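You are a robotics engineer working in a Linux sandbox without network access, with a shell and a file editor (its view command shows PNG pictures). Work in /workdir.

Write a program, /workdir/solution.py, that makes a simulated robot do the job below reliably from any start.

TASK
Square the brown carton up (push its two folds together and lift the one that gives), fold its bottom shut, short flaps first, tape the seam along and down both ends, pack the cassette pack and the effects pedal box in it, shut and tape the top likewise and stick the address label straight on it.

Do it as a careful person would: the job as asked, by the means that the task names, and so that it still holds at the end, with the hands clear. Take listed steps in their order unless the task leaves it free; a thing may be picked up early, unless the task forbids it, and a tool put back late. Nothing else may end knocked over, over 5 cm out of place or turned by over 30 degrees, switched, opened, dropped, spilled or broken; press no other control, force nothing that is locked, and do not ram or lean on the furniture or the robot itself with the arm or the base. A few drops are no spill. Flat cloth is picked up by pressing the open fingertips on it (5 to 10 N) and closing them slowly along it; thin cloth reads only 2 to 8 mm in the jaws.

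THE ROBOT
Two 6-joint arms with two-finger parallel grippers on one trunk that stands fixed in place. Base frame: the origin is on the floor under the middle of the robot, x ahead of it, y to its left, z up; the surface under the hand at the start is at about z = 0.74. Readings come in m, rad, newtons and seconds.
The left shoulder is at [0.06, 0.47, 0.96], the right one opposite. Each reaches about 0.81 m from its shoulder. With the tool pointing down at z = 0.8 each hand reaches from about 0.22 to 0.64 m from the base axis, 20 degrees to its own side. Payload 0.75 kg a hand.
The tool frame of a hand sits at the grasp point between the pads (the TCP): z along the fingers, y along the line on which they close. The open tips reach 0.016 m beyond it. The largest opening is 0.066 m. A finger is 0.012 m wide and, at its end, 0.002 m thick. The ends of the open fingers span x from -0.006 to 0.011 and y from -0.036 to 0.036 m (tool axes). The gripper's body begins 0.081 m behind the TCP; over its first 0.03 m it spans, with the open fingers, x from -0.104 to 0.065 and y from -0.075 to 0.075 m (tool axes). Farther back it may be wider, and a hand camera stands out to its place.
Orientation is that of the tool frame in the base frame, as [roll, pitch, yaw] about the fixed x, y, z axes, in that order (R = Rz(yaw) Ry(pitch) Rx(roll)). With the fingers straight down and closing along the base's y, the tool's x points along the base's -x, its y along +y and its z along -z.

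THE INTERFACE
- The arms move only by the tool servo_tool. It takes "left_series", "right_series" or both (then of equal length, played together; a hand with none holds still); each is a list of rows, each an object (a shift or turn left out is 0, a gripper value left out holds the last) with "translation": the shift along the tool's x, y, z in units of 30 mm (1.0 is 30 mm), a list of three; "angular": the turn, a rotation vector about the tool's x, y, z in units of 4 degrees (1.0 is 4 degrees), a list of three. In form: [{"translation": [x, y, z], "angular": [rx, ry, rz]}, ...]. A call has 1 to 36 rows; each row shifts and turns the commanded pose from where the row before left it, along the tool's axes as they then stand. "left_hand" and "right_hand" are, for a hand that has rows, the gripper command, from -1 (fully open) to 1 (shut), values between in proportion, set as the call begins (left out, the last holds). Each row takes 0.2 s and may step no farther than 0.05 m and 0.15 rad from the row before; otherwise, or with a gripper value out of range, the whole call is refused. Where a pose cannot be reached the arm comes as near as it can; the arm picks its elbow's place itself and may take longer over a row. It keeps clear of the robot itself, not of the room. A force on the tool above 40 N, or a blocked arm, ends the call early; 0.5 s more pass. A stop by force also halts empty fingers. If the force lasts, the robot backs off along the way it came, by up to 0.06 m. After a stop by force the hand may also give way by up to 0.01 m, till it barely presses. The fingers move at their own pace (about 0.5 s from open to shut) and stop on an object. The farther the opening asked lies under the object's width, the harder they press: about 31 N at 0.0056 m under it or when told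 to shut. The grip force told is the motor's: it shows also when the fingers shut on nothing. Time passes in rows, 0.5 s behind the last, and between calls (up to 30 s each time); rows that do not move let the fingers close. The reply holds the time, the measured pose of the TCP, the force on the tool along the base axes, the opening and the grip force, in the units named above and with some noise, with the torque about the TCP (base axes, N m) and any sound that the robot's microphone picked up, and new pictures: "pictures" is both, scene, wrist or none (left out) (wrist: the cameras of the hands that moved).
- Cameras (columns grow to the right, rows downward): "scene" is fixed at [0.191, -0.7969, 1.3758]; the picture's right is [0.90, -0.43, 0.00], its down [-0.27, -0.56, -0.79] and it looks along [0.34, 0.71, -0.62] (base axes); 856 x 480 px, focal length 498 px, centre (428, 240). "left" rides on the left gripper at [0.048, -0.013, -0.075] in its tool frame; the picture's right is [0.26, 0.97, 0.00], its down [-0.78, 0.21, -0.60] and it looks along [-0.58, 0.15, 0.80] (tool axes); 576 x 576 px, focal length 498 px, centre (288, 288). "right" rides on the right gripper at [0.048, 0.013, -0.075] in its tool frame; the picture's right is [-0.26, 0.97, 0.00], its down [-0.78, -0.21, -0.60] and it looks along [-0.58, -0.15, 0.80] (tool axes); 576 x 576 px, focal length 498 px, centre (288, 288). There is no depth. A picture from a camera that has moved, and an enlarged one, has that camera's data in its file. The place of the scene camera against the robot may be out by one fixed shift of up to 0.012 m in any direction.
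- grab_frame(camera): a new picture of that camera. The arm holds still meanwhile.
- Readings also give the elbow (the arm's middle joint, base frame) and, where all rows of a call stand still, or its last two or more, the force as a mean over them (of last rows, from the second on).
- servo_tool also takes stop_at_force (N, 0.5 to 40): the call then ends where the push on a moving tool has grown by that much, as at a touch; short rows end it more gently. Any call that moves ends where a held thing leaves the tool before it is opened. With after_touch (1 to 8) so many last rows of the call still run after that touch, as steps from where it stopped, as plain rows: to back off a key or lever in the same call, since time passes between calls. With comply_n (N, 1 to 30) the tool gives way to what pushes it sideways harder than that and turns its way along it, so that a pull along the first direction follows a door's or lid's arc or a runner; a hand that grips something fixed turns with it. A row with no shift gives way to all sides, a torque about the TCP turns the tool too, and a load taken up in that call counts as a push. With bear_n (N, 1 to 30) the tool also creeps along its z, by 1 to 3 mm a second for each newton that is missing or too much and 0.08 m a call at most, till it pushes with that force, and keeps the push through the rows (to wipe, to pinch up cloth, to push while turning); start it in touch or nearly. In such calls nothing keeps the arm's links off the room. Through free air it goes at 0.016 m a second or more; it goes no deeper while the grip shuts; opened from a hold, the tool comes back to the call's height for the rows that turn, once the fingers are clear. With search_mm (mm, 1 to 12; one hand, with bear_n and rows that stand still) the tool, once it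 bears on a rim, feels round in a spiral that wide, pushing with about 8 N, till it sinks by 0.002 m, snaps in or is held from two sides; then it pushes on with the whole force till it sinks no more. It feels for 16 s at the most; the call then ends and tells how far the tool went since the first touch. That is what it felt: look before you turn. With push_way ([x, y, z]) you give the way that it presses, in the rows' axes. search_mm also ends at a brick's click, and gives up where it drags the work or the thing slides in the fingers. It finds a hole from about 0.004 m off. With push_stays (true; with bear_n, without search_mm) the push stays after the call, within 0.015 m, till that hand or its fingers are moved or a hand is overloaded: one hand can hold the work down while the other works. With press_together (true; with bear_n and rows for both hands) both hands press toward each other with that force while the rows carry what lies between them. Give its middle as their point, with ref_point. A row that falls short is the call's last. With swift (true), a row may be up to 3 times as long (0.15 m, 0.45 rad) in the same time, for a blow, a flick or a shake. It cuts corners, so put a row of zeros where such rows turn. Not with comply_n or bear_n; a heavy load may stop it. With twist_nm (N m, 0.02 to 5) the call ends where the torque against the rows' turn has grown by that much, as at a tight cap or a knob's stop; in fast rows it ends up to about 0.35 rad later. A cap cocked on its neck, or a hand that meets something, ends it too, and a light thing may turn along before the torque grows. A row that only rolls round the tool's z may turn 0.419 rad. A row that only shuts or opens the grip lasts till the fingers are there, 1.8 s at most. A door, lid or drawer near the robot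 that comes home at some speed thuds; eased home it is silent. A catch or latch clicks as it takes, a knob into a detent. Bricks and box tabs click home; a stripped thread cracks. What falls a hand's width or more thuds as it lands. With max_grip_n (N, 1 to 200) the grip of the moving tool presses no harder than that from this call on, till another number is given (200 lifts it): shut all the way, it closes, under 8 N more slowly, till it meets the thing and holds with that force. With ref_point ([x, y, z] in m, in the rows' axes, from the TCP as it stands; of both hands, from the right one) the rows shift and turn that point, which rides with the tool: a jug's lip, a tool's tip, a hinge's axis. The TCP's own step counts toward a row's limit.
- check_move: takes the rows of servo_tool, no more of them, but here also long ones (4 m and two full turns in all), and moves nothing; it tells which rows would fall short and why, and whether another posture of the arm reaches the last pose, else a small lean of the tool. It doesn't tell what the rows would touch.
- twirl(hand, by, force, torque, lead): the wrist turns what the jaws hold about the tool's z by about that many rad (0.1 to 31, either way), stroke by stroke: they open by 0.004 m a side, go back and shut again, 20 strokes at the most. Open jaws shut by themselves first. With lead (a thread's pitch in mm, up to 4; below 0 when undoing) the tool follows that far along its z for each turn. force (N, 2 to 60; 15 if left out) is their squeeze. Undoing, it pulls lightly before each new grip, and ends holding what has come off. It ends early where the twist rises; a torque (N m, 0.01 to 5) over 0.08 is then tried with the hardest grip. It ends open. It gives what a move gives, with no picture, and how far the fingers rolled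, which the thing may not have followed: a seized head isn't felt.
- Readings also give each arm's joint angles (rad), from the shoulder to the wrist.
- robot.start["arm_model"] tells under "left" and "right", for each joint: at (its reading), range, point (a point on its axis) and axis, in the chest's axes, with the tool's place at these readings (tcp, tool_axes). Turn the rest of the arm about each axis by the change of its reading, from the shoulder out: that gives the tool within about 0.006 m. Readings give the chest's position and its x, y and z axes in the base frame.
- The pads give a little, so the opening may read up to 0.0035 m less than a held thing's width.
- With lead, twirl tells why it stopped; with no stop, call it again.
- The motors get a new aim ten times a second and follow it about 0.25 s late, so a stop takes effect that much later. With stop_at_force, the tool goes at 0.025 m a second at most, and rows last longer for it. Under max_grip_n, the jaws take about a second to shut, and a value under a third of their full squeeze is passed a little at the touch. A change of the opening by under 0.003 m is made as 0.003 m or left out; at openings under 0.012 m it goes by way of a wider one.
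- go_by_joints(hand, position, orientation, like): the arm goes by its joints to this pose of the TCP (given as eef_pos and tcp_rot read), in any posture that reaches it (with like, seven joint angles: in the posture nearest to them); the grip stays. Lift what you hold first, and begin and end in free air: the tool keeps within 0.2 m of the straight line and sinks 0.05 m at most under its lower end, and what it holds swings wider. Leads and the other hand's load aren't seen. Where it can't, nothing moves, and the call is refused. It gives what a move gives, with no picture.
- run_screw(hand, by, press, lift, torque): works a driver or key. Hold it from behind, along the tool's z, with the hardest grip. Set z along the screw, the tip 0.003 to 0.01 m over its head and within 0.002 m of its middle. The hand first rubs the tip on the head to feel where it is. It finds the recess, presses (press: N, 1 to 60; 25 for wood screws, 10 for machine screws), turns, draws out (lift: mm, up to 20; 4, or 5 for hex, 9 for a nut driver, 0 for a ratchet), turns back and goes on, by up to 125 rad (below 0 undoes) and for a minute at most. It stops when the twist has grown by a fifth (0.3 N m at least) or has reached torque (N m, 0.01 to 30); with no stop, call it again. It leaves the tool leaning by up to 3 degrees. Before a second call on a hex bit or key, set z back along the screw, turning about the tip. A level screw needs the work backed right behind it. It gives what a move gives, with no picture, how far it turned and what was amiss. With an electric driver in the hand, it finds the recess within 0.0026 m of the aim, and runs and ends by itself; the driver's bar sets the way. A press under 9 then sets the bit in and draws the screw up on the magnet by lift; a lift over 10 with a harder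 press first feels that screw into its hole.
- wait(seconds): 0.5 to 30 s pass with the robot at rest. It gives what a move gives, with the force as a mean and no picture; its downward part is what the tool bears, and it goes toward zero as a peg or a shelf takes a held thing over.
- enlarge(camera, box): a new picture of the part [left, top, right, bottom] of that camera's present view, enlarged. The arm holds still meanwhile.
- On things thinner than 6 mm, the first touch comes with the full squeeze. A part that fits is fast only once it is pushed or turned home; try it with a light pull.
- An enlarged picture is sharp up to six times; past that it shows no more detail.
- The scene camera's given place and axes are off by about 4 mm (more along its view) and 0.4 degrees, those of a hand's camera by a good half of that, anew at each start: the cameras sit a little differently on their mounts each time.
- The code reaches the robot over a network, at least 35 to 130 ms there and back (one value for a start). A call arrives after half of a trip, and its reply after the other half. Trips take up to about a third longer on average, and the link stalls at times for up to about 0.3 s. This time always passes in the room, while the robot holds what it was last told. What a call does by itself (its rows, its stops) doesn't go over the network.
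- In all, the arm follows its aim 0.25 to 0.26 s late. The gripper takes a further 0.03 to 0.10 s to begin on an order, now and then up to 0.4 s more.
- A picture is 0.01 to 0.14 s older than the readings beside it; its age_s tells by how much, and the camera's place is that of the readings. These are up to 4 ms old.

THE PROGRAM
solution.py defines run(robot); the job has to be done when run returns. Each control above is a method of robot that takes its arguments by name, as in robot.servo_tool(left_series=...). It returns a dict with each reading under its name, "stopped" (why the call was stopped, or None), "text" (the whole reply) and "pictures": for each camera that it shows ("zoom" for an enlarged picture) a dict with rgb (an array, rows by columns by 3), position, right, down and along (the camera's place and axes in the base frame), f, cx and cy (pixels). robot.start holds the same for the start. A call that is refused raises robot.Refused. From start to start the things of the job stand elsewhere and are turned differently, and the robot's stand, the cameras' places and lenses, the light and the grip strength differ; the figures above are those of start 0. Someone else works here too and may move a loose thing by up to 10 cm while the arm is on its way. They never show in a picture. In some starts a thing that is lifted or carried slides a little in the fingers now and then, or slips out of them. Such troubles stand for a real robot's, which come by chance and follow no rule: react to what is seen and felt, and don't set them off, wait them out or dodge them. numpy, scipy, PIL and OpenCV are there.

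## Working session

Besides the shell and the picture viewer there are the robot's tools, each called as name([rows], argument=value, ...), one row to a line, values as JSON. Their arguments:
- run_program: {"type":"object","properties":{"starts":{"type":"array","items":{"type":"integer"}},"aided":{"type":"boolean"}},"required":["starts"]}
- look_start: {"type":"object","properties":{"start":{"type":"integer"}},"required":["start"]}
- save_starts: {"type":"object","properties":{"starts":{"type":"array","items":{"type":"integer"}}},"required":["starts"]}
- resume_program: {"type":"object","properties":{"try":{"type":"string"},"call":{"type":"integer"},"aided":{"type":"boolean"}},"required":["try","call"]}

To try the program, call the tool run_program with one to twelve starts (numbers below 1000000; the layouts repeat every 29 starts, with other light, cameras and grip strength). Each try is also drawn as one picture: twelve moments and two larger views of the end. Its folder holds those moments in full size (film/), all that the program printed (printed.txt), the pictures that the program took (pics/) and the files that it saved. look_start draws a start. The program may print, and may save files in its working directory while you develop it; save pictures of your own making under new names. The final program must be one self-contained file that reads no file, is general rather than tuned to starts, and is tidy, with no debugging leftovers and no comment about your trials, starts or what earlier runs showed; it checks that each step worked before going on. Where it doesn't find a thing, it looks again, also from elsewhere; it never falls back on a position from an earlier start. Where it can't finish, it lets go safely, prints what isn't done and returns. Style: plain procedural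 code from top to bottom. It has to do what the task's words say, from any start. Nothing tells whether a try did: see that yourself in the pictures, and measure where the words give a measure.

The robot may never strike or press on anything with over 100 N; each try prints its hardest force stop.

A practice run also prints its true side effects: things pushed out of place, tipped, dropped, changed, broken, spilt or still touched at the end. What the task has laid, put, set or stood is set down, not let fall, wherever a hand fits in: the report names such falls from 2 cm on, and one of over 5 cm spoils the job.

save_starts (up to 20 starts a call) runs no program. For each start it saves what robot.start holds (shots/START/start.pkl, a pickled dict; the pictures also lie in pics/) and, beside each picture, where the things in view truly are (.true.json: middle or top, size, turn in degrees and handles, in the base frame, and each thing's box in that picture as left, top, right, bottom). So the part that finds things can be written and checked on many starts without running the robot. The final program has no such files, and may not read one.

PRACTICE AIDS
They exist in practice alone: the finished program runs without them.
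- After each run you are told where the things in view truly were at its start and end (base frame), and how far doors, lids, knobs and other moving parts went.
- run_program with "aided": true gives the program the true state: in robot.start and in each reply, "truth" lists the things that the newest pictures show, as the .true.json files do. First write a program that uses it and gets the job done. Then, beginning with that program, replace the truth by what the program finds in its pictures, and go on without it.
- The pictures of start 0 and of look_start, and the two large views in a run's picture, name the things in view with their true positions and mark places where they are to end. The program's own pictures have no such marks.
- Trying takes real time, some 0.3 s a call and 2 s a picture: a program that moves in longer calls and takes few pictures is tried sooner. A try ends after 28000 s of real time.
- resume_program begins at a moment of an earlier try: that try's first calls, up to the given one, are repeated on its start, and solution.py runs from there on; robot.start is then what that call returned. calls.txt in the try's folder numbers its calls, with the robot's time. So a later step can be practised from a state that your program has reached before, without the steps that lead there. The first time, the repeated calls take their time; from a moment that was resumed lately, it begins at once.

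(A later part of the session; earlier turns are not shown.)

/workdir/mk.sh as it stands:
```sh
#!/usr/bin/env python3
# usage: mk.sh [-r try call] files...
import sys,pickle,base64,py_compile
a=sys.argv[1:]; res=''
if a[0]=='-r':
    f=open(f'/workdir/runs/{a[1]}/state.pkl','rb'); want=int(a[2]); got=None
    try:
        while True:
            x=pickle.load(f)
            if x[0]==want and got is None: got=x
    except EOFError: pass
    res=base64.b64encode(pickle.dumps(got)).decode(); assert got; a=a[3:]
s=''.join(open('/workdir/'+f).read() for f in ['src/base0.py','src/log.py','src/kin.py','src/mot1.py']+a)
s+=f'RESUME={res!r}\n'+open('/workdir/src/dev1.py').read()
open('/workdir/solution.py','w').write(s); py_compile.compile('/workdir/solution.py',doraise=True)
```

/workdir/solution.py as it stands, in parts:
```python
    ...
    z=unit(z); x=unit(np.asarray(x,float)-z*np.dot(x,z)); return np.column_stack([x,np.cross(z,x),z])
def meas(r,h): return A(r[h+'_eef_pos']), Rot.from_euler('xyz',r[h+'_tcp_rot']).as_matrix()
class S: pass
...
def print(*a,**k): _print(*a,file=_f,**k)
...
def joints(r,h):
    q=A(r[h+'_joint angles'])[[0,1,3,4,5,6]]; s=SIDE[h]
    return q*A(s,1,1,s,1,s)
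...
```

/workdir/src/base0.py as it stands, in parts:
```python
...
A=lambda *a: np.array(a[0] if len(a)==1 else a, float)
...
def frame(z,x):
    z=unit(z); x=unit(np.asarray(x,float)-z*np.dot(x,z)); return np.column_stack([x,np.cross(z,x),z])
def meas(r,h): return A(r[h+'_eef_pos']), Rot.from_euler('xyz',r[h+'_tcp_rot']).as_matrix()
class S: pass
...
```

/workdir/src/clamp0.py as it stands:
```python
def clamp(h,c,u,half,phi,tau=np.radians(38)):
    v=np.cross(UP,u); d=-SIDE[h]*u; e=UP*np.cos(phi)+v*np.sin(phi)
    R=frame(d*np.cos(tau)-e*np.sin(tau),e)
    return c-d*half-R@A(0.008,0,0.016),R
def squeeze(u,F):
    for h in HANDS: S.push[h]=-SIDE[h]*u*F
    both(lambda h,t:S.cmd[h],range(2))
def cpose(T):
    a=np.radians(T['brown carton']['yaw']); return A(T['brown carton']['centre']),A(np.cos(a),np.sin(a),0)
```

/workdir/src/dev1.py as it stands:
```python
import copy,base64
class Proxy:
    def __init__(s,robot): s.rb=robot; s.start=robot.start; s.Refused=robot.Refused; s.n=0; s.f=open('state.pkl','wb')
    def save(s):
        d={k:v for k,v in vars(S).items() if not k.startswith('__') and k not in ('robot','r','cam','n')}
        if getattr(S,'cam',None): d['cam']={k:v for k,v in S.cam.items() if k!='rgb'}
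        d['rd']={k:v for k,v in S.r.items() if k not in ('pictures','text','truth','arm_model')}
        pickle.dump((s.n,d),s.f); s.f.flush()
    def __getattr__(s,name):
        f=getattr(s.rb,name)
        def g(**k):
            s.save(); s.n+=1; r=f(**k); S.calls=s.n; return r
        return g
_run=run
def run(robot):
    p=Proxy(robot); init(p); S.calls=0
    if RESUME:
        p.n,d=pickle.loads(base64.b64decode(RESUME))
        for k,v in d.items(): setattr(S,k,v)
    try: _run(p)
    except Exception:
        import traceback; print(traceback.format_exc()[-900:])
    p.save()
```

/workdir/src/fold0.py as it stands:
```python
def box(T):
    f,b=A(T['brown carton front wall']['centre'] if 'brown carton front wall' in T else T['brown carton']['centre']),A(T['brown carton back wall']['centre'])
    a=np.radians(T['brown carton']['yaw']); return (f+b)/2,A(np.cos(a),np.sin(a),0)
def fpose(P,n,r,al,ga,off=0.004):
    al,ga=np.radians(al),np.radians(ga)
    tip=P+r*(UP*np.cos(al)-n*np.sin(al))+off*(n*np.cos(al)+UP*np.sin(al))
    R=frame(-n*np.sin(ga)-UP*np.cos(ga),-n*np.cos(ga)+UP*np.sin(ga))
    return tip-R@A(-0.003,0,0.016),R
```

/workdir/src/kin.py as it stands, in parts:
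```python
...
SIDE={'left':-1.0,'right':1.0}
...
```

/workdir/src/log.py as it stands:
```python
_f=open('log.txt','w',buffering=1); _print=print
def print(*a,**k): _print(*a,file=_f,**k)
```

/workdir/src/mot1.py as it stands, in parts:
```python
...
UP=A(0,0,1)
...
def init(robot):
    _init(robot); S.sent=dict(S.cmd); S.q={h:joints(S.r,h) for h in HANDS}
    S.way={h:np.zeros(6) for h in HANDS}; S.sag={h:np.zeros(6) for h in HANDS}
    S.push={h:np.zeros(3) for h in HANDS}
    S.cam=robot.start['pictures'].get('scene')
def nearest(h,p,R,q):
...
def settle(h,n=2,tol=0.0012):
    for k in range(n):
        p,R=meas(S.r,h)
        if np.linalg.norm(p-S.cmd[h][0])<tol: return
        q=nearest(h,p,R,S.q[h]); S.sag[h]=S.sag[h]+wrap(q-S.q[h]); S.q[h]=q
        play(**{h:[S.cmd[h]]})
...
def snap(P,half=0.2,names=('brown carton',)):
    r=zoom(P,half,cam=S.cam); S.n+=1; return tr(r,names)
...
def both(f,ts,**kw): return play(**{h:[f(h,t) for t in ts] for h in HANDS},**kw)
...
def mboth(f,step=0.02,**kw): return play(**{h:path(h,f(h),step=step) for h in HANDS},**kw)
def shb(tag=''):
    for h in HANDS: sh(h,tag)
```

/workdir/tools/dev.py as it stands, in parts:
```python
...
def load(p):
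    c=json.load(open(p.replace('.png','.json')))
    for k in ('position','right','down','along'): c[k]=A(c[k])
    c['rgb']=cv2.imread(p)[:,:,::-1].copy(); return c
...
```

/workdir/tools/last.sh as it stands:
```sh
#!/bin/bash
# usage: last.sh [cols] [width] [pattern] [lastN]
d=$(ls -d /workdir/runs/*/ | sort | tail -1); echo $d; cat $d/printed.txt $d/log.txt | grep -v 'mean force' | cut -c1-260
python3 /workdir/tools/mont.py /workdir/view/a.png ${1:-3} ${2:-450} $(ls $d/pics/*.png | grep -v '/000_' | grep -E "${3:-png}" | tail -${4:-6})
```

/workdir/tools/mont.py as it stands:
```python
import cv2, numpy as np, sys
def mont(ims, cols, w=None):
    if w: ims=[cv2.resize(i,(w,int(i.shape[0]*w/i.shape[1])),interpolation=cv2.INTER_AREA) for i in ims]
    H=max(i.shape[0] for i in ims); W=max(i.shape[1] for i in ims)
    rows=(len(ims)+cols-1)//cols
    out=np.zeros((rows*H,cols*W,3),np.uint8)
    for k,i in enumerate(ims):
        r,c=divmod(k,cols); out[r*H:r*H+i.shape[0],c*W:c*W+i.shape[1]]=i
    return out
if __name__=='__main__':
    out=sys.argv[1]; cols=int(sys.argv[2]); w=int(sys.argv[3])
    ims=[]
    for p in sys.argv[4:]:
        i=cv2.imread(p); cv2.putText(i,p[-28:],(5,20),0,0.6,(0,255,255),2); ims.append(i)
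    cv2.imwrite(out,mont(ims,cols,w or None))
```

resume_program(try="033_start9", call=103, aided=true)

```text
start 9: the program ran to its end; ended at 340 s after 23 calls; force stops 0; side effects: none; picture: runs/035_start9/film.png
truly, at the start (base frame, m): brown carton middle [0.49, -0.055, 0.742], turned -90.0 degrees; cassette pack middle [0.548, 0.108, 0.775], turned 164.0 degrees; brown carton inside top [0.445, -0.055, 0.818], turned -90.0 degrees; effects pedal box middle [0.387, 0.18, 0.764], turned -94.0 degrees; address label middle [0.62, 0.24, 0.815], turned -90.0 degrees; brown carton back bottom flap middle [0.401, -0.205, 0.751], turned to 0.0 degrees (shut 90.0, open 0.0); brown carton front bottom flap middle [0.401, -0.055, 0.742], turned to 0.0 degrees (shut 90.0, open 0.0); brown carton back wall middle [0.49, -0.205, 0.751], turned to 178.0 degrees (shut 90.0, open 0.0); brown carton left bottom flap middle [0.405, -0.025, 0.748], turned to 0.0 degrees (shut 90.0, open 0.0); brown carton left wall middle [0.49, -0.025, 0.748], turned to 2.0 degrees (shut 90.0, open 0.0); brown carton back top flap middle [0.579, -0.205, 0.751], turned to 0.0 degrees (shut 90.0, open 0.0); brown carton front top flap middle [0.579, -0.055, 0.742], turned to 0.0 degrees (shut 90.0, open 0.0); brown carton left top flap middle [0.575, -0.025, 0.748], turned to 0.0 degrees (shut 90.0, open 0.0); label feeder middle [0.646, 0.24, 0.777], turned -90.0 degrees; red tape gun middle [0.529, -0.486, 0.769], turned 10.0 degrees
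truly, at the end (base frame, m): brown carton middle [0.338, -0.115, 0.866], turned -88.0 degrees; cassette pack middle [0.551, 0.159, 0.775], turned 172.0 degrees; brown carton inside top [0.415, -0.112, 0.911], turned -88.0 degrees; effects pedal box middle [0.387, 0.18, 0.764], turned -94.0 degrees; address label middle [0.62, 0.24, 0.815], turned -90.0 degrees; brown carton left bottom flap middle [0.411, -0.043, 0.931], turned to 63.0 degrees (shut 90.0, open 0.0); brown carton right bottom flap middle [0.419, -0.191, 0.935], turned to 54.9 degrees (shut 90.0, open 0.0); brown carton left wall middle [0.412, -0.009, 0.866], turned to 87.4 degrees (shut 90.0, open 0.0); brown carton right wall middle [0.419, -0.222, 0.866], turned to 87.4 degrees (shut 90.0, open 0.0); brown carton back bottom flap middle [0.493, -0.116, 0.955], turned to -1.4 degrees (shut 90.0, open 0.0); brown carton front bottom flap middle [0.337, -0.115, 0.955], turned to -1.5 degrees (shut 90.0, open 0.0); brown carton back wall middle [0.492, -0.116, 0.866], turned to 92.6 degrees (shut 90.0, open 0.0); brown carton left top flap middle [0.412, -0.01, 0.782], turned to 1.3 degrees (shut 90.0, open 0.0); brown carton right top flap middle [0.419, -0.222, 0.782], turned to -0.0 degrees (shut 90.0, open 0.0); brown carton front top flap middle [0.339, -0.115, 0.778], turned to 0.9 degrees (shut 90.0, open 0.0); brown carton back top flap middle [0.492, -0.116, 0.778], turned to 0.0 degrees (shut 90.0, open 0.0)
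truly, parts that move: brown carton back bottom flap turns from 90 (shut) to 0 (open) degrees: 0 at the start, -4.9 to 1.3 on the way, -1.4 at the end; brown carton front bottom flap turns from 90 (shut) to 0 (open) degrees: 0 at the start, -4 to 0 on the way, -1.5 at the end; brown carton back wall turns from 90 (shut) to 0 (open) degrees: 178 at the start, 92.6 to 178 on the way, 92.6 at the end; brown carton left bottom flap turns from 90 (shut) to 0 (open) degrees: 0 at the start, 0 to 106.1 on the way, 63 at the end; brown carton left wall turns from 90 (shut) to 0 (open) degrees: 2 at the start, 2 to 87.4 on the way, 87.4 at the end; brown carton back top flap turns from 90 (shut) to 0 (open) degrees: 0 at the start, -1.3 to 0 on the way, 0 at the end; brown carton front top flap turns from 90 (shut) to 0 (open) degrees: 0 at the start, 0 to 2.2 on the way, 0.9 at the end; brown carton left top flap turns from 90 (shut) to 0 (open) degrees: 0 at the start, 0 to 1.4 on the way, 1.3 at the end
```

```bash
cd /workdir; tools/last.sh
```

```text
/workdir/runs/035_start9/
[105]  r p [ 0.495 -0.143  0.93 ] err [-1.9  6.7  6.6] [ 1.9 -0.6  0.7] F [4.0, 5.9, 11.0] w 0.0026 32.6
   T[106]: brown carton [0.342, -0.108, 0.874] yaw -90.0 tilt 90 | bb=1 bt=-1 bw=96 fb=0 ft=1 lb=0 lt=1 lw=84 rb=-0 rt=-0 rw=84 
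   T[109]: brown carton [0.342, -0.103, 0.866] yaw -90.0 tilt 90 | bb=1 bt=-1 bw=96 fb=0 ft=1 lb=0 lt=1 lw=84 rb=0 rt=-0 rw=84 
[115]  l p [ 0.423 -0.016  0.963] err [4.5 5.9 4.4] [-0.2 -0.2  0.1] F [-5.4, 9.9, 2.2] w 0.0231 0.2
[115]  r p [ 0.422 -0.203  0.963] err [ 3.1 -2.1  4.7] [ 0.2 -0.9 -0.8] F [-3.4, -5.0, 4.1] w 0.0235 0.1
   T[116]: brown carton [0.338, -0.111, 0.866] yaw -87.0 tilt 90 | bb=-1 bt=-1 bw=96 fb=-1 ft=1 lb=36 lt=1 lw=84 rb=36 rt=-0 rw=84 
[117]  l p [ 0.422 -0.031  0.95 ] err [ 3.7  0.5 18.7] [-1.9 -0.7  0.4] F [-4.0, 7.8, 10.7] w 0.023 0.0
[117]  r p [ 0.422 -0.187  0.944] err [ 3.9  3.2 12.3] [ 1.4 -1.4 -1.1] F [-3.4, -2.0, 10.8] w 0.0235 0.0
   T[118]: brown carton [0.338, -0.114, 0.866] yaw -88.0 tilt 90 | bb=-5 bt=-1 bw=95 fb=-4 ft=1 lb=63 lt=1 lw=85 rb=66 rt=-0 rw=85 
[119]  l p [ 0.419 -0.03   0.928] err [ 0.4 -3.3 11.7] [-1.5 -0.6 -0.1] F [-3.4, 1.6, 4.2] w 0.0228 0.0
[119]  r p [ 0.42  -0.189  0.925] err [1.5 6.1 8.4] [ 1.1 -1.3 -0.2] F [-2.7, 2.1, 5.4] w 0.0236 0.1
   T[120]: brown carton [0.337, -0.115, 0.866] yaw -88.0 tilt 90 | bb=-2 bt=-1 bw=93 fb=-2 ft=2 lb=103 lt=1 lw=87 rb=92 rt=-0 rw=87 
   T[122]: brown carton [0.337, -0.115, 0.866] yaw -88.0 tilt 90 | bb=-1 bt=-1 bw=93 fb=-2 ft=2 lb=106 lt=1 lw=87 rb=93 rt=-0 rw=87 
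[123]  l p [ 0.42  -0.009  0.967] err [ 1.2  0.1 -1. ] [ 0.1 -0.1 -0.1] F [6.5, -6.2, -1.2] w 0.0231 0.0
[123]  r p [ 0.419 -0.214  0.97 ] err [ 0.7 -0.4  1.7] [-0.1 -0.4  0.1] F [5.0, 1.7, 0.1] w 0.0235 0.0
   T[124]: brown carton [0.338, -0.115, 0.866] yaw -88.0 tilt 90 | bb=-1 bt=0 bw=93 fb=-2 ft=1 lb=63 lt=1 lw=87 rb=55 rt=-0 rw=87 
   T[126]: brown carton [0.338, -0.115, 0.866] yaw -88.0 tilt 90 | bb=-1 bt=0 bw=93 fb=-2 ft=1 lb=63 lt=1 lw=87 rb=55 rt=-0 rw=87 
```

View /workdir/view/a.png

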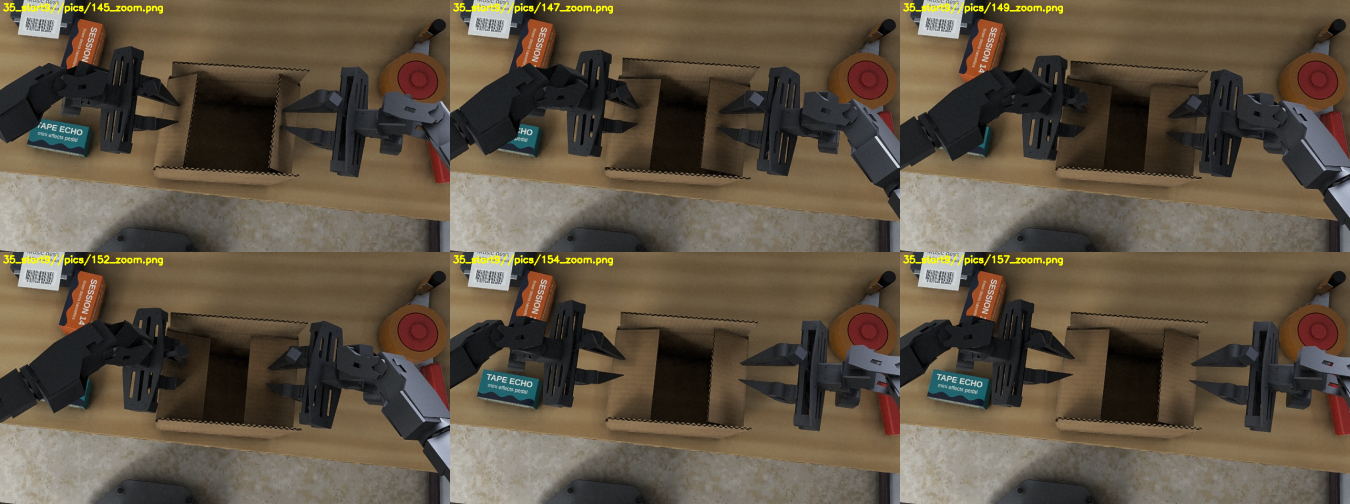

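```bash
cd /workdir; cat > exp/f2.py <<'E'
def run(robot):
    c=A(0.415,-0.1155,0.9165); a=np.radians(-88); u=A(np.cos(a),np.sin(a),0); v=np.cross(UP,u)
    def f(h,r,al,up=0,out=0):
        n=v*SIDE[h]; m=u*SIDE[h]; al=np.radians(al); ga=0.8
        tip=c+n*0.0767+r*(UP*np.cos(al)-n*np.sin(al))+0.005*(n*np.cos(al)+UP*np.sin(al))+UP*up+m*out
        R=frame(-m*np.sin(ga)-UP*np.cos(ga),-m*np.cos(ga)+UP*np.sin(ga))
        return tip-R@A(0,0,0.016),R
    mboth(lambda h:(S.cmd[h][0]+u*SIDE[h]*0.04+UP*0.07,S.cmd[h][1]),lg=1,rg=1)
    mboth(lambda h:f(h,0.06,-25,0.06,0.04));mboth(lambda h:f(h,0.06,-25)); settle('left'); settle('right')
    for a0,a1 in ((-20,20),(25,40),(45,60),(65,80),(85,100)):
        both(lambda h,t:f(h,0.055,t),np.arange(a0,a1+1,5)); shb(a1); snap(c)
    robot.wait(seconds=15); snap(c)
    both(lambda h,t:f(h,0.055,t),np.arange(95,10,-5)); shb(); snap(c)
E
./mk.sh -r 035_start9 126 src/clamp0.py src/fold0.py exp/f2.py
```

```text
(no output)
```

resume_program(try="035_start9", call=126, aided=true)

```text
start 9: the program ran to its end; ended at 374 s after 20 calls; force stops 4, the hardest at 52 N; side effects: post carton back bottom is still touched; post carton front bottom is still touched; picture: runs/036_start9/film.png
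truly, at the start (base frame, m): brown carton middle [0.49, -0.055, 0.742], turned -90.0 degrees; cassette pack middle [0.548, 0.108, 0.775], turned 164.0 degrees; brown carton inside top [0.445, -0.055, 0.818], turned -90.0 degrees; effects pedal box middle [0.387, 0.18, 0.764], turned -94.0 degrees; address label middle [0.62, 0.24, 0.815], turned -90.0 degrees; brown carton back bottom flap middle [0.401, -0.205, 0.751], turned to 0.0 degrees (shut 90.0, open 0.0); brown carton front bottom flap middle [0.401, -0.055, 0.742], turned to 0.0 degrees (shut 90.0, open 0.0); brown carton back wall middle [0.49, -0.205, 0.751], turned to 178.0 degrees (shut 90.0, open 0.0); brown carton left bottom flap middle [0.405, -0.025, 0.748], turned to 0.0 degrees (shut 90.0, open 0.0); brown carton left wall middle [0.49, -0.025, 0.748], turned to 2.0 degrees (shut 90.0, open 0.0); brown carton back top flap middle [0.579, -0.205, 0.751], turned to 0.0 degrees (shut 90.0, open 0.0); brown carton front top flap middle [0.579, -0.055, 0.742], turned to 0.0 degrees (shut 90.0, open 0.0); brown carton left top flap middle [0.575, -0.025, 0.748], turned to 0.0 degrees (shut 90.0, open 0.0); label feeder middle [0.646, 0.24, 0.777], turned -90.0 degrees; red tape gun middle [0.529, -0.486, 0.769], turned 10.0 degrees
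truly, at the end (base frame, m): brown carton middle [0.344, -0.131, 0.866], turned -103.0 degrees; cassette pack middle [0.551, 0.159, 0.775], turned 172.0 degrees; brown carton inside top [0.419, -0.148, 0.911], turned -103.0 degrees; effects pedal box middle [0.387, 0.18, 0.764], turned -94.0 degrees; address label middle [0.62, 0.24, 0.815], turned -90.0 degrees; brown carton front bottom flap middle [0.347, -0.131, 0.955], turned to 4.0 degrees (shut 90.0, open 0.0); brown carton back bottom flap middle [0.491, -0.164, 0.955], turned to 5.0 degrees (shut 90.0, open 0.0); brown carton right bottom flap middle [0.402, -0.221, 0.935], turned to 54.9 degrees (shut 90.0, open 0.0); brown carton left bottom flap middle [0.436, -0.077, 0.931], turned to 63.0 degrees (shut 90.0, open 0.0); brown carton back wall middle [0.494, -0.164, 0.866], turned to 89.8 degrees (shut 90.0, open 0.0); brown carton left wall middle [0.443, -0.043, 0.866], turned to 90.2 degrees (shut 90.0, open 0.0); brown carton front top flap middle [0.344, -0.131, 0.778], turned to -0.5 degrees (shut 90.0, open 0.0); brown carton back top flap middle [0.493, -0.164, 0.778], turned to 1.8 degrees (shut 90.0, open 0.0); brown carton left top flap middle [0.443, -0.044, 0.782], turned to 1.3 degrees (shut 90.0, open 0.0); red tape gun middle [0.529, -0.486, 0.769], turned 10.0 degrees; carton leaflet middle [0.884, -0.13, 0.873], turned -90.0 degrees
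truly, parts that move: brown carton back bottom flap turns from 90 (shut) to 0 (open) degrees: 0 at the start, -4.9 to 5.2 on the way, 5 at the end; brown carton front bottom flap turns from 90 (shut) to 0 (open) degrees: 0 at the start, -4 to 4.3 on the way, 4 at the end; brown carton back wall turns from 90 (shut) to 0 (open) degrees: 178 at the start, 89.4 to 178 on the way, 89.8 at the end; brown carton left bottom flap turns from 90 (shut) to 0 (open) degrees: 0 at the start, 0 to 106.1 on the way, 63 at the end; brown carton left wall turns from 90 (shut) to 0 (open) degrees: 2 at the start, 2 to 90.6 on the way, 90.2 at the end; brown carton back top flap turns from 90 (shut) to 0 (open) degrees: 0 at the start, -1.3 to 2.2 on the way, 1.8 at the end; brown carton front top flap turns from 90 (shut) to 0 (open) degrees: 0 at the start, -0.5 to 2.2 on the way, -0.5 at the end; brown carton left top flap turns from 90 (shut) to 0 (open) degrees: 0 at the start, 0 to 1.4 on the way, 1.3 at the end
```

```bash
cd /workdir; tools/last.sh
```

```text
/workdir/runs/036_start9/
[133] 20 l p [ 0.331 -0.115  0.983] err [-21.5  -8.4   1.7] [-0.1  1.7 -1.2] F [-18.4, 14.1, 0.6] w 0.0 24.4
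[133] 20 r p [ 0.493 -0.137  0.992] err [ 15.1 -12.1  10.5] [ 0.4 -1.9 -1.9] F [19.3, -1.7, 3.2] w 0.0 25.7
   T[134]: brown carton [0.341, -0.118, 0.866] yaw -97.0 tilt 90 | bb=5 bt=0 bw=90 fb=4 ft=1 lb=63 lt=1 lw=90 rb=55 rt=-0 rw=90 
[135] 40 l p [ 0.33  -0.122  0.984] err [-39.2 -16.9  10.5] [-0.6  2.7 -2.5] F [-29.6, 22.3, 5.7] w 0.0 24.4
[135] 40 r p [ 0.491 -0.149  0.992] err [ 30.8 -23.9  18.9] [ 0.8 -3.9 -4. ] F [31.7, -5.8, 7.1] w 0.0 25.7
   T[136]: brown carton [0.34, -0.125, 0.866] yaw -99.0 tilt 90 | bb=5 bt=0 bw=90 fb=4 ft=1 lb=63 lt=1 lw=90 rb=55 rt=-0 rw=90 
   text: ['stops so far: 1, the hardest at 40 N']
STOPPED stopped in row 4 (left hand): the force on the tool passed its limit at 40 N (the readings
[137] 60 l p [ 0.33  -0.129  0.984] err [0. 0. 0.] [0. 0. 0.] F [2.0, -4.1, 2.7] w 0.0 0.0
[137] 60 r p [ 0.492 -0.161  0.994] err [0. 0. 0.] [0. 0. 0.] F [-4.5, -2.9, -1.8] w 0.0 25.6
   T[138]: brown carton [0.342, -0.131, 0.866] yaw -102.0 tilt 90 | bb=4 bt=1 bw=89 fb=4 ft=-0 lb=63 lt=1 lw=91 rb=55 rt=-0 rw=91 
   text: ['stops so far: 2, the hardest at 43 N']
STOPPED stopped in row 4 (right hand): the force on the tool passed its limit at 43 N (the reading
[139] 80 l p [ 0.331 -0.13   0.982] err [0. 0. 0.] [0. 0. 0.] F [-1.4, 0.9, -0.4] w 0.0 0.0
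[139] 80 r p [ 0.494 -0.163  0.993] err [0. 0. 0.] [0. 0. 0.] F [-1.9, -0.9, 0.4] w 0.0 0.1
   T[140]: brown carton [0.342, -0.132, 0.867] yaw -102.0 tilt 90 | bb=4 bt=1 bw=90 fb=4 ft=1 lb=63 lt=1 lw=90 rb=55 rt=-0 rw=90 
   text: ['stops so far: 3, the hardest at 51 N']
STOPPED stopped in row 4 (right hand): the force on the tool passed its limit at 51 N (the reading
[141] 100 l p [ 0.332 -0.131  0.979] err [0. 0. 0.] [0. 0. 0.] F [-3.7, 1.9, 0.7] w 0.0 0.1
[141] 100 r p [ 0.494 -0.163  0.993] err [0. 0. 0.] [0. 0. 0.] F [-1.0, -0.5, -0.4] w 0.0 0.1
   T[142]: brown carton [0.344, -0.131, 0.866] yaw -102.0 tilt 90 | bb=5 bt=2 bw=90 fb=4 ft=-0 lb=63 lt=1 lw=90 rb=55 rt=-0 rw=90 
   T[144]: brown carton [0.344, -0.131, 0.866] yaw -103.0 tilt 90 | bb=5 bt=2 bw=90 fb=4 ft=-0 lb=63 lt=1 lw=90 rb=55 rt=-0 rw=90 
   text: ['stops so far: 4, the hardest at 52 N']
STOPPED stopped in row 4 (right hand): the force on the tool passed its limit at 52 N (the reading
[145]  l p [ 0.332 -0.131  0.975] err [0. 0. 0.] [0. 0. 0.] F [-2.1, 3.0, -0.8] w 0.0 0.0
[145]  r p [ 0.494 -0.164  0.993] err [0. 0. 0.] [0. 0. 0.] F [-1.4, -0.3, -0.7] w 0.0 0.0
   T[146]: brown carton [0.344, -0.131, 0.866] yaw -103.0 tilt 90 | bb=5 bt=2 bw=90 fb=4 ft=-0 lb=63 lt=1 lw=90 rb=55 rt=-0 rw=90 
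```

View /workdir/view/a.png

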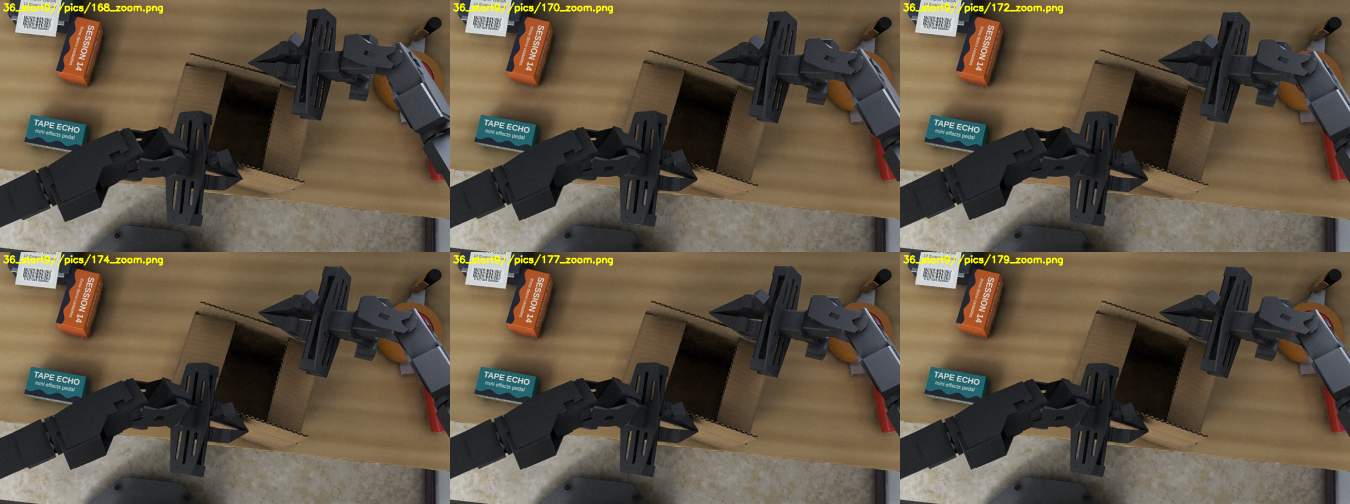

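```bash
cd /workdir; cat >> src/fold0.py <<'E'
def lpose(c,u,h,r,al,off=0.005,up=0,out=0,ga=0.8):
    n=np.cross(UP,u)*SIDE[h]; m=u*SIDE[h]; al=np.radians(al)
    tip=c+n*0.0767+r*(UP*np.cos(al)-n*np.sin(al))+off*(n*np.cos(al)+UP*np.sin(al))+UP*up+m*out
    R=frame(-m*np.sin(ga)-UP*np.cos(ga),-m*np.cos(ga)+UP*np.sin(ga))
    return tip-R@A(0,0,0.016),R
E
cat > exp/f3.py <<'E'
def run(robot):
    c=A(0.415,-0.1155,0.9165); a=np.radians(-88); u=A(np.cos(a),np.sin(a),0)
    mboth(lambda h:(S.cmd[h][0]+u*SIDE[h]*0.04+UP*0.07,S.cmd[h][1]),lg=1,rg=1)
    mboth(lambda h:lpose(c,u,h,0.06,20,-0.005,0.05,0.01));mboth(lambda h:lpose(c,u,h,0.06,15,-0.005)); settle('left'); settle('right')
    for a0,a1 in ((10,-40),(-45,-85)):
        both(lambda h,t:lpose(c,u,h,0.055,t,-0.005),np.arange(a0,a1-1,-5)); shb(a1); snap(c)
    robot.wait(seconds=5)
    both(lambda h,t:lpose(c,u,h,0.055,t,-0.005),np.arange(-80,0,10)); mboth(lambda h:lpose(c,u,h,0.06,0,-0.005,0.06,0.06)); T=snap(c)
    c,u=box(T); c[2]=0.913
    f=lambda h,r,al,ga:fpose(c+SIDE[h]*u*0.1067,SIDE[h]*u,r,al,ga)
    mboth(lambda h:f(h,0.06,25,50),lg=0.5,rg=0.5); settle('left'); settle('right')
    g=lambda h,t:f(h,0.05,t,np.interp(t,[30,90,150],[50,35,12]))
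    for a0,a1 in ((30,90),(95,125),(130,150)):
        both(g,np.arange(a0,a1+1,5)); shb(a1); snap(c)
    robot.wait(seconds=15); snap(c)
    both(g,np.arange(145,20,-5)); shb(); snap(c)
E
./mk.sh -r 035_start9 126 src/clamp0.py src/fold0.py exp/f3.py
```

```text
(no output)
```

resume_program(try="035_start9", call=126, aided=true)

```text
start 9: the program ran to its end; ended at 397 s after 30 calls; force stops 0; side effects: none; picture: runs/037_start9/film.png
truly, at the start (base frame, m): brown carton middle [0.49, -0.055, 0.742], turned -90.0 degrees; cassette pack middle [0.548, 0.108, 0.775], turned 164.0 degrees; brown carton inside top [0.445, -0.055, 0.818], turned -90.0 degrees; effects pedal box middle [0.387, 0.18, 0.764], turned -94.0 degrees; address label middle [0.62, 0.24, 0.815], turned -90.0 degrees; brown carton back bottom flap middle [0.401, -0.205, 0.751], turned to 0.0 degrees (shut 90.0, open 0.0); brown carton front bottom flap middle [0.401, -0.055, 0.742], turned to 0.0 degrees (shut 90.0, open 0.0); brown carton back wall middle [0.49, -0.205, 0.751], turned to 178.0 degrees (shut 90.0, open 0.0); brown carton left bottom flap middle [0.405, -0.025, 0.748], turned to 0.0 degrees (shut 90.0, open 0.0); brown carton left wall middle [0.49, -0.025, 0.748], turned to 2.0 degrees (shut 90.0, open 0.0); brown carton back top flap middle [0.579, -0.205, 0.751], turned to 0.0 degrees (shut 90.0, open 0.0); brown carton front top flap middle [0.579, -0.055, 0.742], turned to 0.0 degrees (shut 90.0, open 0.0); brown carton left top flap middle [0.575, -0.025, 0.748], turned to 0.0 degrees (shut 90.0, open 0.0); label feeder middle [0.646, 0.24, 0.777], turned -90.0 degrees; red tape gun middle [0.529, -0.486, 0.769], turned 10.0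 degrees
truly, at the end (base frame, m): brown carton middle [0.294, -0.149, 0.866], turned -68.0 degrees; cassette pack middle [0.551, 0.159, 0.775], turned 172.0 degrees; brown carton inside top [0.365, -0.12, 0.911], turned -68.0 degrees; effects pedal box middle [0.387, 0.18, 0.764], turned -94.0 degrees; address label middle [0.62, 0.24, 0.815], turned -90.0 degrees; brown carton right bottom flap middle [0.393, -0.187, 0.918], turned to 82.4 degrees (shut 90.0, open 0.0); brown carton left bottom flap middle [0.34, -0.06, 0.914], turned to 88.2 degrees (shut 90.0, open 0.0); brown carton left wall middle [0.327, -0.024, 0.866], turned to 87.4 degrees (shut 90.0, open 0.0); brown carton right wall middle [0.406, -0.223, 0.866], turned to 87.4 degrees (shut 90.0, open 0.0); brown carton front bottom flap middle [0.287, -0.151, 0.955], turned to -10.2 degrees (shut 90.0, open 0.0); brown carton back bottom flap middle [0.459, -0.09, 0.949], turned to -34.1 degrees (shut 90.0, open 0.0); brown carton back wall middle [0.439, -0.098, 0.866], turned to 92.6 degrees (shut 90.0, open 0.0); brown carton left top flap middle [0.327, -0.024, 0.782], turned to 0.8 degrees (shut 90.0, open 0.0); brown carton right top flap middle [0.405, -0.223, 0.782], turned to -0.0 degrees (shut 90.0, open 0.0); brown carton front top flap middle [0.294, -0.148, 0.778], turned to 0.7 degrees (shut 90.0, open 0.0); brown carton back top flap middle [0.439, -0.098, 0.778], turned to 0.2 degrees (shut 90.0, open 0.0)
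truly, parts that move: brown carton back bottom flap turns from 90 (shut) to 0 (open) degrees: 0 at the start, -65.8 to 0 on the way, -34.1 at the end; brown carton front bottom flap turns from 90 (shut) to 0 (open) degrees: 0 at the start, -25.2 to 0 on the way, -10.2 at the end; brown carton back wall turns from 90 (shut) to 0 (open) degrees: 178 at the start, 92.5 to 178 on the way, 92.6 at the end; brown carton left bottom flap turns from 90 (shut) to 0 (open) degrees: 0 at the start, 0 to 144.1 on the way, 88.2 at the end; brown carton left wall turns from 90 (shut) to 0 (open) degrees: 2 at the start, 2 to 87.5 on the way, 87.4 at the end; brown carton back top flap turns from 90 (shut) to 0 (open) degrees: 0 at the start, -1.6 to 0.3 on the way, 0.2 at the end; brown carton front top flap turns from 90 (shut) to 0 (open) degrees: 0 at the start, 0 to 4.6 on the way, 0.7 at the end; brown carton left top flap turns from 90 (shut) to 0 (open) degrees: 0 at the start, 0 to 1.3 on the way, 0.8 at the end
```

```bash
cd /workdir; tools/last.sh 3 450 png 8
```

```text
/workdir/runs/037_start9/
[134] -40 l p [ 0.321 -0.103  0.977] err [15.   5.1  3.6] [-0.5 -1.   1.2] F [11.9, -6.7, 2.5] w 0.0 24.9
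[134] -40 r p [ 0.517 -0.119  0.976] err [-6.4  4.5  3.3] [0.1 0.6 0.7] F [-12.6, -2.3, 2.2] w 0.0 25.2
   T[135]: brown carton [0.338, -0.119, 0.866] yaw -73.0 tilt 90 | bb=-30 bt=-0 bw=104 fb=-25 ft=1 lb=63 lt=1 lw=76 rb=55 rt=-0 rw=76 
[136] -85 l p [ 0.286 -0.11   0.954] err [ 2.8 -1.7 16.5] [-1.7 -0.1  1. ] F [2.0, 0.9, 15.4] w 0.0 24.7
[136] -85 r p [ 0.548 -0.123  0.944] err [ 2.  -0.2  6.5] [ 0.6  0.1 -0.5] F [-3.1, -0.2, 4.5] w 0.0 25.8
   T[137]: brown carton [0.293, -0.138, 0.866] yaw -67.0 tilt 90 | bb=-65 bt=-2 bw=99 fb=-18 ft=4 lb=66 lt=1 lw=81 rb=55 rt=-0 rw=81 
   T[141]: brown carton [0.29, -0.141, 0.866] yaw -68.0 tilt 90 | bb=-34 bt=-1 bw=97 fb=-10 ft=1 lb=63 lt=1 lw=83 rb=55 rt=-0 rw=83 
[147] 90 l p [ 0.343 -0.062  0.942] err [ 2.6  0.4 10.3] [-1.1 -0.6  0.4] F [-4.4, 8.9, 3.8] w 0.0158 0.1
[147] 90 r p [ 0.39  -0.18   0.934] err [ 1.3 -0.3  2. ] [-0.1 -0.5  0.2] F [0.3, -1.6, 4.0] w 0.016 0.0
   T[148]: brown carton [0.293, -0.147, 0.866] yaw -69.0 tilt 90 | bb=-34 bt=0 bw=94 fb=-10 ft=1 lb=78 lt=1 lw=86 rb=82 rt=-0 rw=86 
[149] 125 l p [ 0.339 -0.06   0.91 ] err [-0.6 -1.   6.4] [-0.7 -0.2  0.4] F [-3.9, 6.4, 1.8] w 0.016 0.0
[149] 125 r p [ 0.39  -0.179  0.908] err [1.1 3.4 4.2] [ 0.4 -0.6  0. ] F [-4.3, -1.7, 3.0] w 0.016 0.1
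   T[150]: brown carton [0.294, -0.149, 0.866] yaw -69.0 tilt 90 | bb=-34 bt=0 bw=92 fb=-10 ft=1 lb=118 lt=1 lw=88 rb=112 rt=-0 rw=88 
[151] 150 l p [ 0.335 -0.05   0.894] err [-0.4 -1.6  5.8] [-0.5 -0.2 -0. ] F [-3.9, 7.4, 0.7] w 0.016 0.1
[151] 150 r p [ 0.395 -0.189  0.891] err [1.4 4.5 3.2] [ 0.5 -0.7 -0.1] F [-5.1, -0.3, 2.7] w 0.016 0.0
   T[152]: brown carton [0.294, -0.149, 0.866] yaw -69.0 tilt 90 | bb=-34 bt=0 bw=92 fb=-10 ft=1 lb=144 lt=1 lw=88 rb=136 rt=-0 rw=88 
   T[154]: brown carton [0.294, -0.149, 0.866] yaw -69.0 tilt 90 | bb=-34 bt=0 bw=92 fb=-10 ft=1 lb=144 lt=1 lw=88 rb=136 rt=-0 rw=88 
[155]  l p [ 0.328 -0.029  0.975] err [ 0.4 -0.2  2.4] [-0.4  0.1  0.1] F [3.9, -6.6, -0.6] w 0.016 0.1
[155]  r p [ 0.402 -0.214  0.972] err [-0.1 -0.7 -1.1] [-0.4 -0.1  0.2] F [-2.4, -0.5, -1.0] w 0.016 0.0
   T[156]: brown carton [0.294, -0.149, 0.866] yaw -68.0 tilt 90 | bb=-34 bt=0 bw=93 fb=-10 ft=1 lb=88 lt=1 lw=87 rb=82 rt=-0 rw=87 
```

View /workdir/view/a.png

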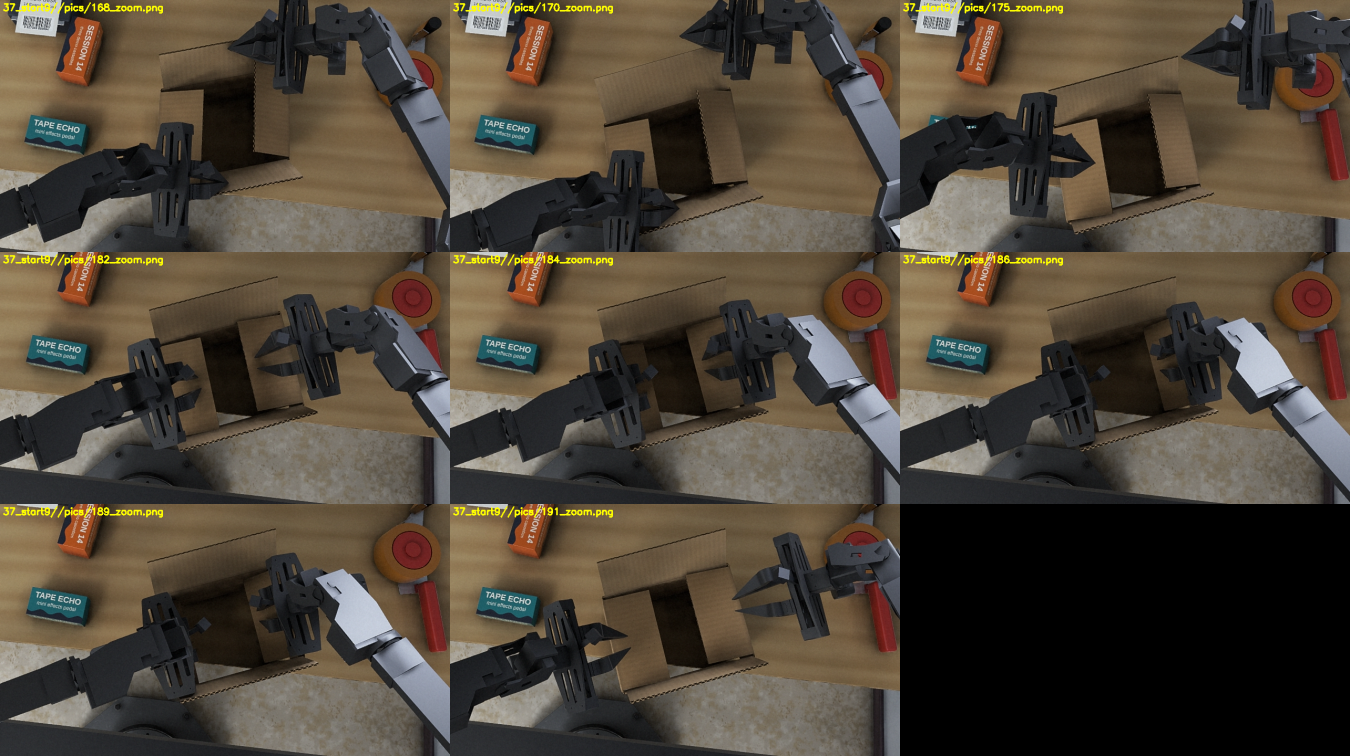

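```bash
cd /workdir; cat >> src/fold0.py <<'E'
def lpose2(c,u,h,r,al,off=0.004,up=0,out=0,lean=0.5,along=0.8):
    n=np.cross(UP,u)*SIDE[h]; m=u*SIDE[h]; al=np.radians(al)
    tip=c+n*0.0767+r*(UP*np.cos(al)-n*np.sin(al))+off*(n*np.cos(al)+UP*np.sin(al))+UP*up+m*out
    R=frame(-(m*along+n*lean+UP*0.8),UP)
    return tip-R@A(0,0,0.016),R
E
cat > exp/f4.py <<'E'
def run(robot):
    c=A(0.3665,-0.1235,0.9165); a=np.radians(-68); u=A(np.cos(a),np.sin(a),0)
    mboth(lambda h:(S.cmd[h][0]+u*SIDE[h]*0.04+UP*0.07,S.cmd[h][1]),lg=1,rg=1)
    a0={'left':-10,'right':-34}
    mboth(lambda h:lpose2(c,u,h,0.06,a0[h]-20,up=0.08,out=0.04));mboth(lambda h:lpose2(c,u,h,0.06,a0[h]-20)); settle('left'); settle('right')
    both(lambda h,t:lpose2(c,u,h,0.058,a0[h]+t),np.arange(-15,1,5))
    for t0,t1 in ((5,30),(35,50),(55,75),(80,100)):
        both(lambda h,t:lpose2(c,u,h,0.058,a0[h]+t*(100-a0[h])/100),np.arange(t0,t1+1,5)); shb(t1); T=snap(c)
        if np.linalg.norm(meas(S.r,'left')[0]-S.cmd['left'][0])>0.025: return
    robot.wait(seconds=15); snap(c)
    both(lambda h,t:lpose2(c,u,h,0.058,t),np.arange(95,20,-5)); shb(); snap(c)
E
./mk.sh -r 037_start9 156 src/clamp0.py src/fold0.py exp/f4.py
```

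```text
(no output)
```

resume_program(try="037_start9", call=156, aided=true)

```text
start 9: the program ran to its end; ended at 399 s after 1 calls; force stops 0; side effects: none; picture: runs/038_start9/film.png
truly, at the start (base frame, m): brown carton middle [0.49, -0.055, 0.742], turned -90.0 degrees; cassette pack middle [0.548, 0.108, 0.775], turned 164.0 degrees; brown carton inside top [0.445, -0.055, 0.818], turned -90.0 degrees; effects pedal box middle [0.387, 0.18, 0.764], turned -94.0 degrees; address label middle [0.62, 0.24, 0.815], turned -90.0 degrees; brown carton back bottom flap middle [0.401, -0.205, 0.751], turned to 0.0 degrees (shut 90.0, open 0.0); brown carton front bottom flap middle [0.401, -0.055, 0.742], turned to 0.0 degrees (shut 90.0, open 0.0); brown carton back wall middle [0.49, -0.205, 0.751], turned to 178.0 degrees (shut 90.0, open 0.0); brown carton left bottom flap middle [0.405, -0.025, 0.748], turned to 0.0 degrees (shut 90.0, open 0.0); brown carton left wall middle [0.49, -0.025, 0.748], turned to 2.0 degrees (shut 90.0, open 0.0); brown carton back top flap middle [0.579, -0.205, 0.751], turned to 0.0 degrees (shut 90.0, open 0.0); brown carton front top flap middle [0.579, -0.055, 0.742], turned to 0.0 degrees (shut 90.0, open 0.0); brown carton left top flap middle [0.575, -0.025, 0.748], turned to 0.0 degrees (shut 90.0, open 0.0); label feeder middle [0.646, 0.24, 0.777], turned -90.0 degrees; red tape gun middle [0.529, -0.486, 0.769], turned 10.0 degrees
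truly, at the end (base frame, m): brown carton middle [0.294, -0.149, 0.866], turned -68.0 degrees; cassette pack middle [0.551, 0.159, 0.775], turned 172.0 degrees; brown carton inside top [0.365, -0.12, 0.911], turned -68.0 degrees; effects pedal box middle [0.387, 0.18, 0.764], turned -94.0 degrees; address label middle [0.62, 0.24, 0.815], turned -90.0 degrees; brown carton right bottom flap middle [0.393, -0.187, 0.918], turned to 82.4 degrees (shut 90.0, open 0.0); brown carton left bottom flap middle [0.34, -0.06, 0.914], turned to 88.2 degrees (shut 90.0, open 0.0); brown carton front bottom flap middle [0.287, -0.151, 0.955], turned to -10.2 degrees (shut 90.0, open 0.0); brown carton left wall middle [0.327, -0.024, 0.866], turned to 87.4 degrees (shut 90.0, open 0.0); brown carton right wall middle [0.406, -0.223, 0.866], turned to 87.4 degrees (shut 90.0, open 0.0); brown carton back bottom flap middle [0.459, -0.09, 0.949], turned to -34.1 degrees (shut 90.0, open 0.0); brown carton back wall middle [0.439, -0.098, 0.866], turned to 92.6 degrees (shut 90.0, open 0.0); brown carton left top flap middle [0.327, -0.024, 0.782], turned to 0.8 degrees (shut 90.0, open 0.0); brown carton right top flap middle [0.405, -0.223, 0.782], turned to -0.0 degrees (shut 90.0, open 0.0); brown carton front top flap middle [0.294, -0.148, 0.778], turned to 0.7 degrees (shut 90.0, open 0.0); brown carton back top flap middle [0.439, -0.098, 0.778], turned to 0.2 degrees (shut 90.0, open 0.0)
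truly, parts that move: brown carton back bottom flap turns from 90 (shut) to 0 (open) degrees: 0 at the start, -65.8 to 0 on the way, -34.1 at the end; brown carton front bottom flap turns from 90 (shut) to 0 (open) degrees: 0 at the start, -25.2 to 0 on the way, -10.2 at the end; brown carton back wall turns from 90 (shut) to 0 (open) degrees: 178 at the start, 92.5 to 178 on the way, 92.6 at the end; brown carton left bottom flap turns from 90 (shut) to 0 (open) degrees: 0 at the start, 0 to 144.1 on the way, 88.2 at the end; brown carton left wall turns from 90 (shut) to 0 (open) degrees: 2 at the start, 2 to 87.5 on the way, 87.4 at the end; brown carton back top flap turns from 90 (shut) to 0 (open) degrees: 0 at the start, -1.6 to 0.3 on the way, 0.2 at the end; brown carton front top flap turns from 90 (shut) to 0 (open) degrees: 0 at the start, 0 to 4.6 on the way, 0.7 at the end; brown carton left top flap turns from 90 (shut) to 0 (open) degrees: 0 at the start, 0 to 1.3 on the way, 0.8 at the end
```

```bash
cd /workdir; tools/last.sh 3 450 png 6
```

```text
/workdir/runs/038_start9/
UNREACHABLE left [ 0.3031 -0.0077  1.0444] [ 0.3355 -0.6882 -0.6433] 0.1675201519348843 [-1.0932  0.1151  1.7199 -0.0435  0.4351 -3.087 ]
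in run
    try: _run(p)
         ~~~~^^^
  File "solution.py", line 243, in run
    mboth(lambda h:lpose2(c,u,h,0.06,a0[h]-20,up=0.08,out=0.04));mboth(lambda h:lpose2(c,u,h,0.06,a0[h]-20)); settle('left'); settle('right')
    ~~~~~^^^^^^^^^^^^^^^^^^^^^^^^^^^^^^^^^^^^^^^^^^^^^^^^^^^^^^^
  File "solution.py", line 209, in mboth
    def mboth(f,step=0.02,**kw): return play(**{h:path(h,f(h),step=step) for h in HANDS},**kw)
                                        ~~~~^^^^^^^^^^^^^^^^^^^^^^^^^^^^^^^^^^^^^^^^^^^^^^^^^^
  File "solution.py", line 115, in play
    nxt={h:lead(h,*p[min(k,len(p)-1)]) for h,p in paths.items()}
           ~~~~^^^^^^^^^^^^^^^^^^^^^^^
  File "solution.py", line 106, in lead
    print('UNREACHABLE',h,p,R[:,2],reach(h,p,R),q); raise RuntimeError('unreachable')
                                                    ^^^^^^^^^^^^^^^^^^^^^^^^^^^^^^^^^
RuntimeError: unreachable
```

View /workdir/view/a.png

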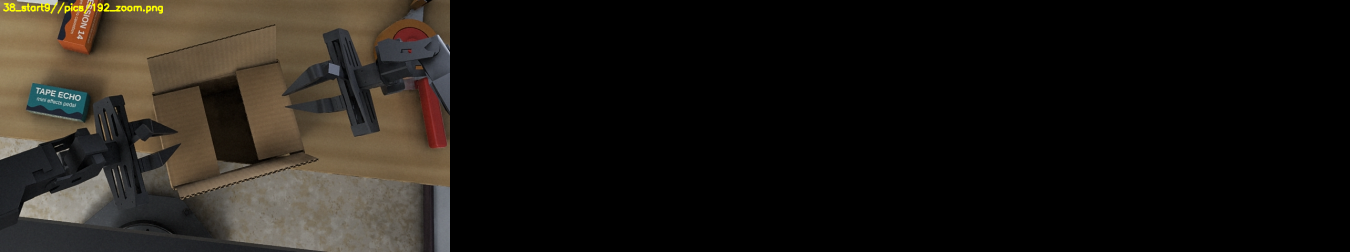

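```bash
cd /workdir; cat > tools/dry.py <<'E'
import os,sys,pickle,base64,numpy as np,tempfile
src=open('/workdir/solution.py').read(); os.chdir(tempfile.mkdtemp())
g={}; exec(src,g); S=g['S']; Rot=g['Rot']
st=pickle.load(open('/workdir/shots/9/start.pkl','rb'))
if g['RESUME']: st.update(pickle.loads(base64.b64decode(g['RESUME']))[1]['rd'])
class Fake:
    start=st
    class Refused(Exception): pass
    def rep(s):
        r=dict(st); r['text']=''; r['stopped']=None; r['truth']=list(getattr(S,'T',{}).values())
        for h in ('left','right'):
            p,R=S.cmd[h]; r[h+'_eef_pos']=list(p); r[h+'_tcp_rot']=list(Rot.from_matrix(R).as_euler('xyz'))
            q=S.q[h]*g['A'](g['SIDE'][h],1,1,g['SIDE'][h],1,g['SIDE'][h]); r[h+'_joint angles']=[q[0],q[1],0,*q[2:]]
        r['pictures']={k:v for k,v in st['pictures'].items()}; r['pictures']['zoom']=st['pictures']['scene']
        return r
    def __getattr__(s,n): return lambda **k:s.rep()
g['run'](Fake()); t=open('log.txt').read()
if 'UNREACH' in t or 'Error' in t:
    print('DRY FAIL',[l for l in t.split('\n') if 'UNREACH' in l]); print('\n'.join(l for l in t.split('\n')[-30:] if 'in run' in l or 'Error' in l or l.startswith('    ') and '~' not in l and '^^' not in l)[-700:])
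else: print('dry ok')
E
sed -i 's/^    T=truth(r); s=.*$/    T=truth(r); S.T={**getattr(S,"T",{}),**T}; s=""/' src/mot1.py
echo "import os; os.system('python3 /workdir/tools/dry.py')" >> mk.sh
sed -i 's/R=frame(-(m\*along+n\*lean+UP\*0.8),UP)/R=frame(-(m*along+n*lean+UP*0.8),-UP)/' src/fold0.py
sed -i 's/    mboth(lambda h:lpose2(c,u,h,0.06,a0\[h\]-20,up=0.08,out=0.04));/    jboth(lambda h:lpose2(c,u,h,0.06,a0[h]-20,up=0.1,out=0.06));/' exp/f4.py
./mk.sh -r 037_start9 156 src/clamp0.py src/fold0.py exp/f4.py
```

```text
DRY FAIL []
  File "<string>", line 270, in run
  File "<string>", line 243, in run
ValueError: min() iterable argument is empty
```

```bash
cd /workdir; sed -i 's/lean=0.5,along=0.8/lean=0.3,along=0.9/' src/fold0.py; sed -i 's/up=0.1,out=0.06))/up=0.08,out=0.06,lean=0.0))/' exp/f4.py
./mk.sh -r 037_start9 156 src/clamp0.py src/fold0.py exp/f4.py
```

```text
DRY FAIL ['UNREACHABLE right [ 0.4927 -0.085   0.9588] [-0.4958  0.5819 -0.6447] -0.003479851248244903 None']
  File "<string>", line 270, in run
  File "<string>", line 243, in run
RuntimeError: unreachable
```

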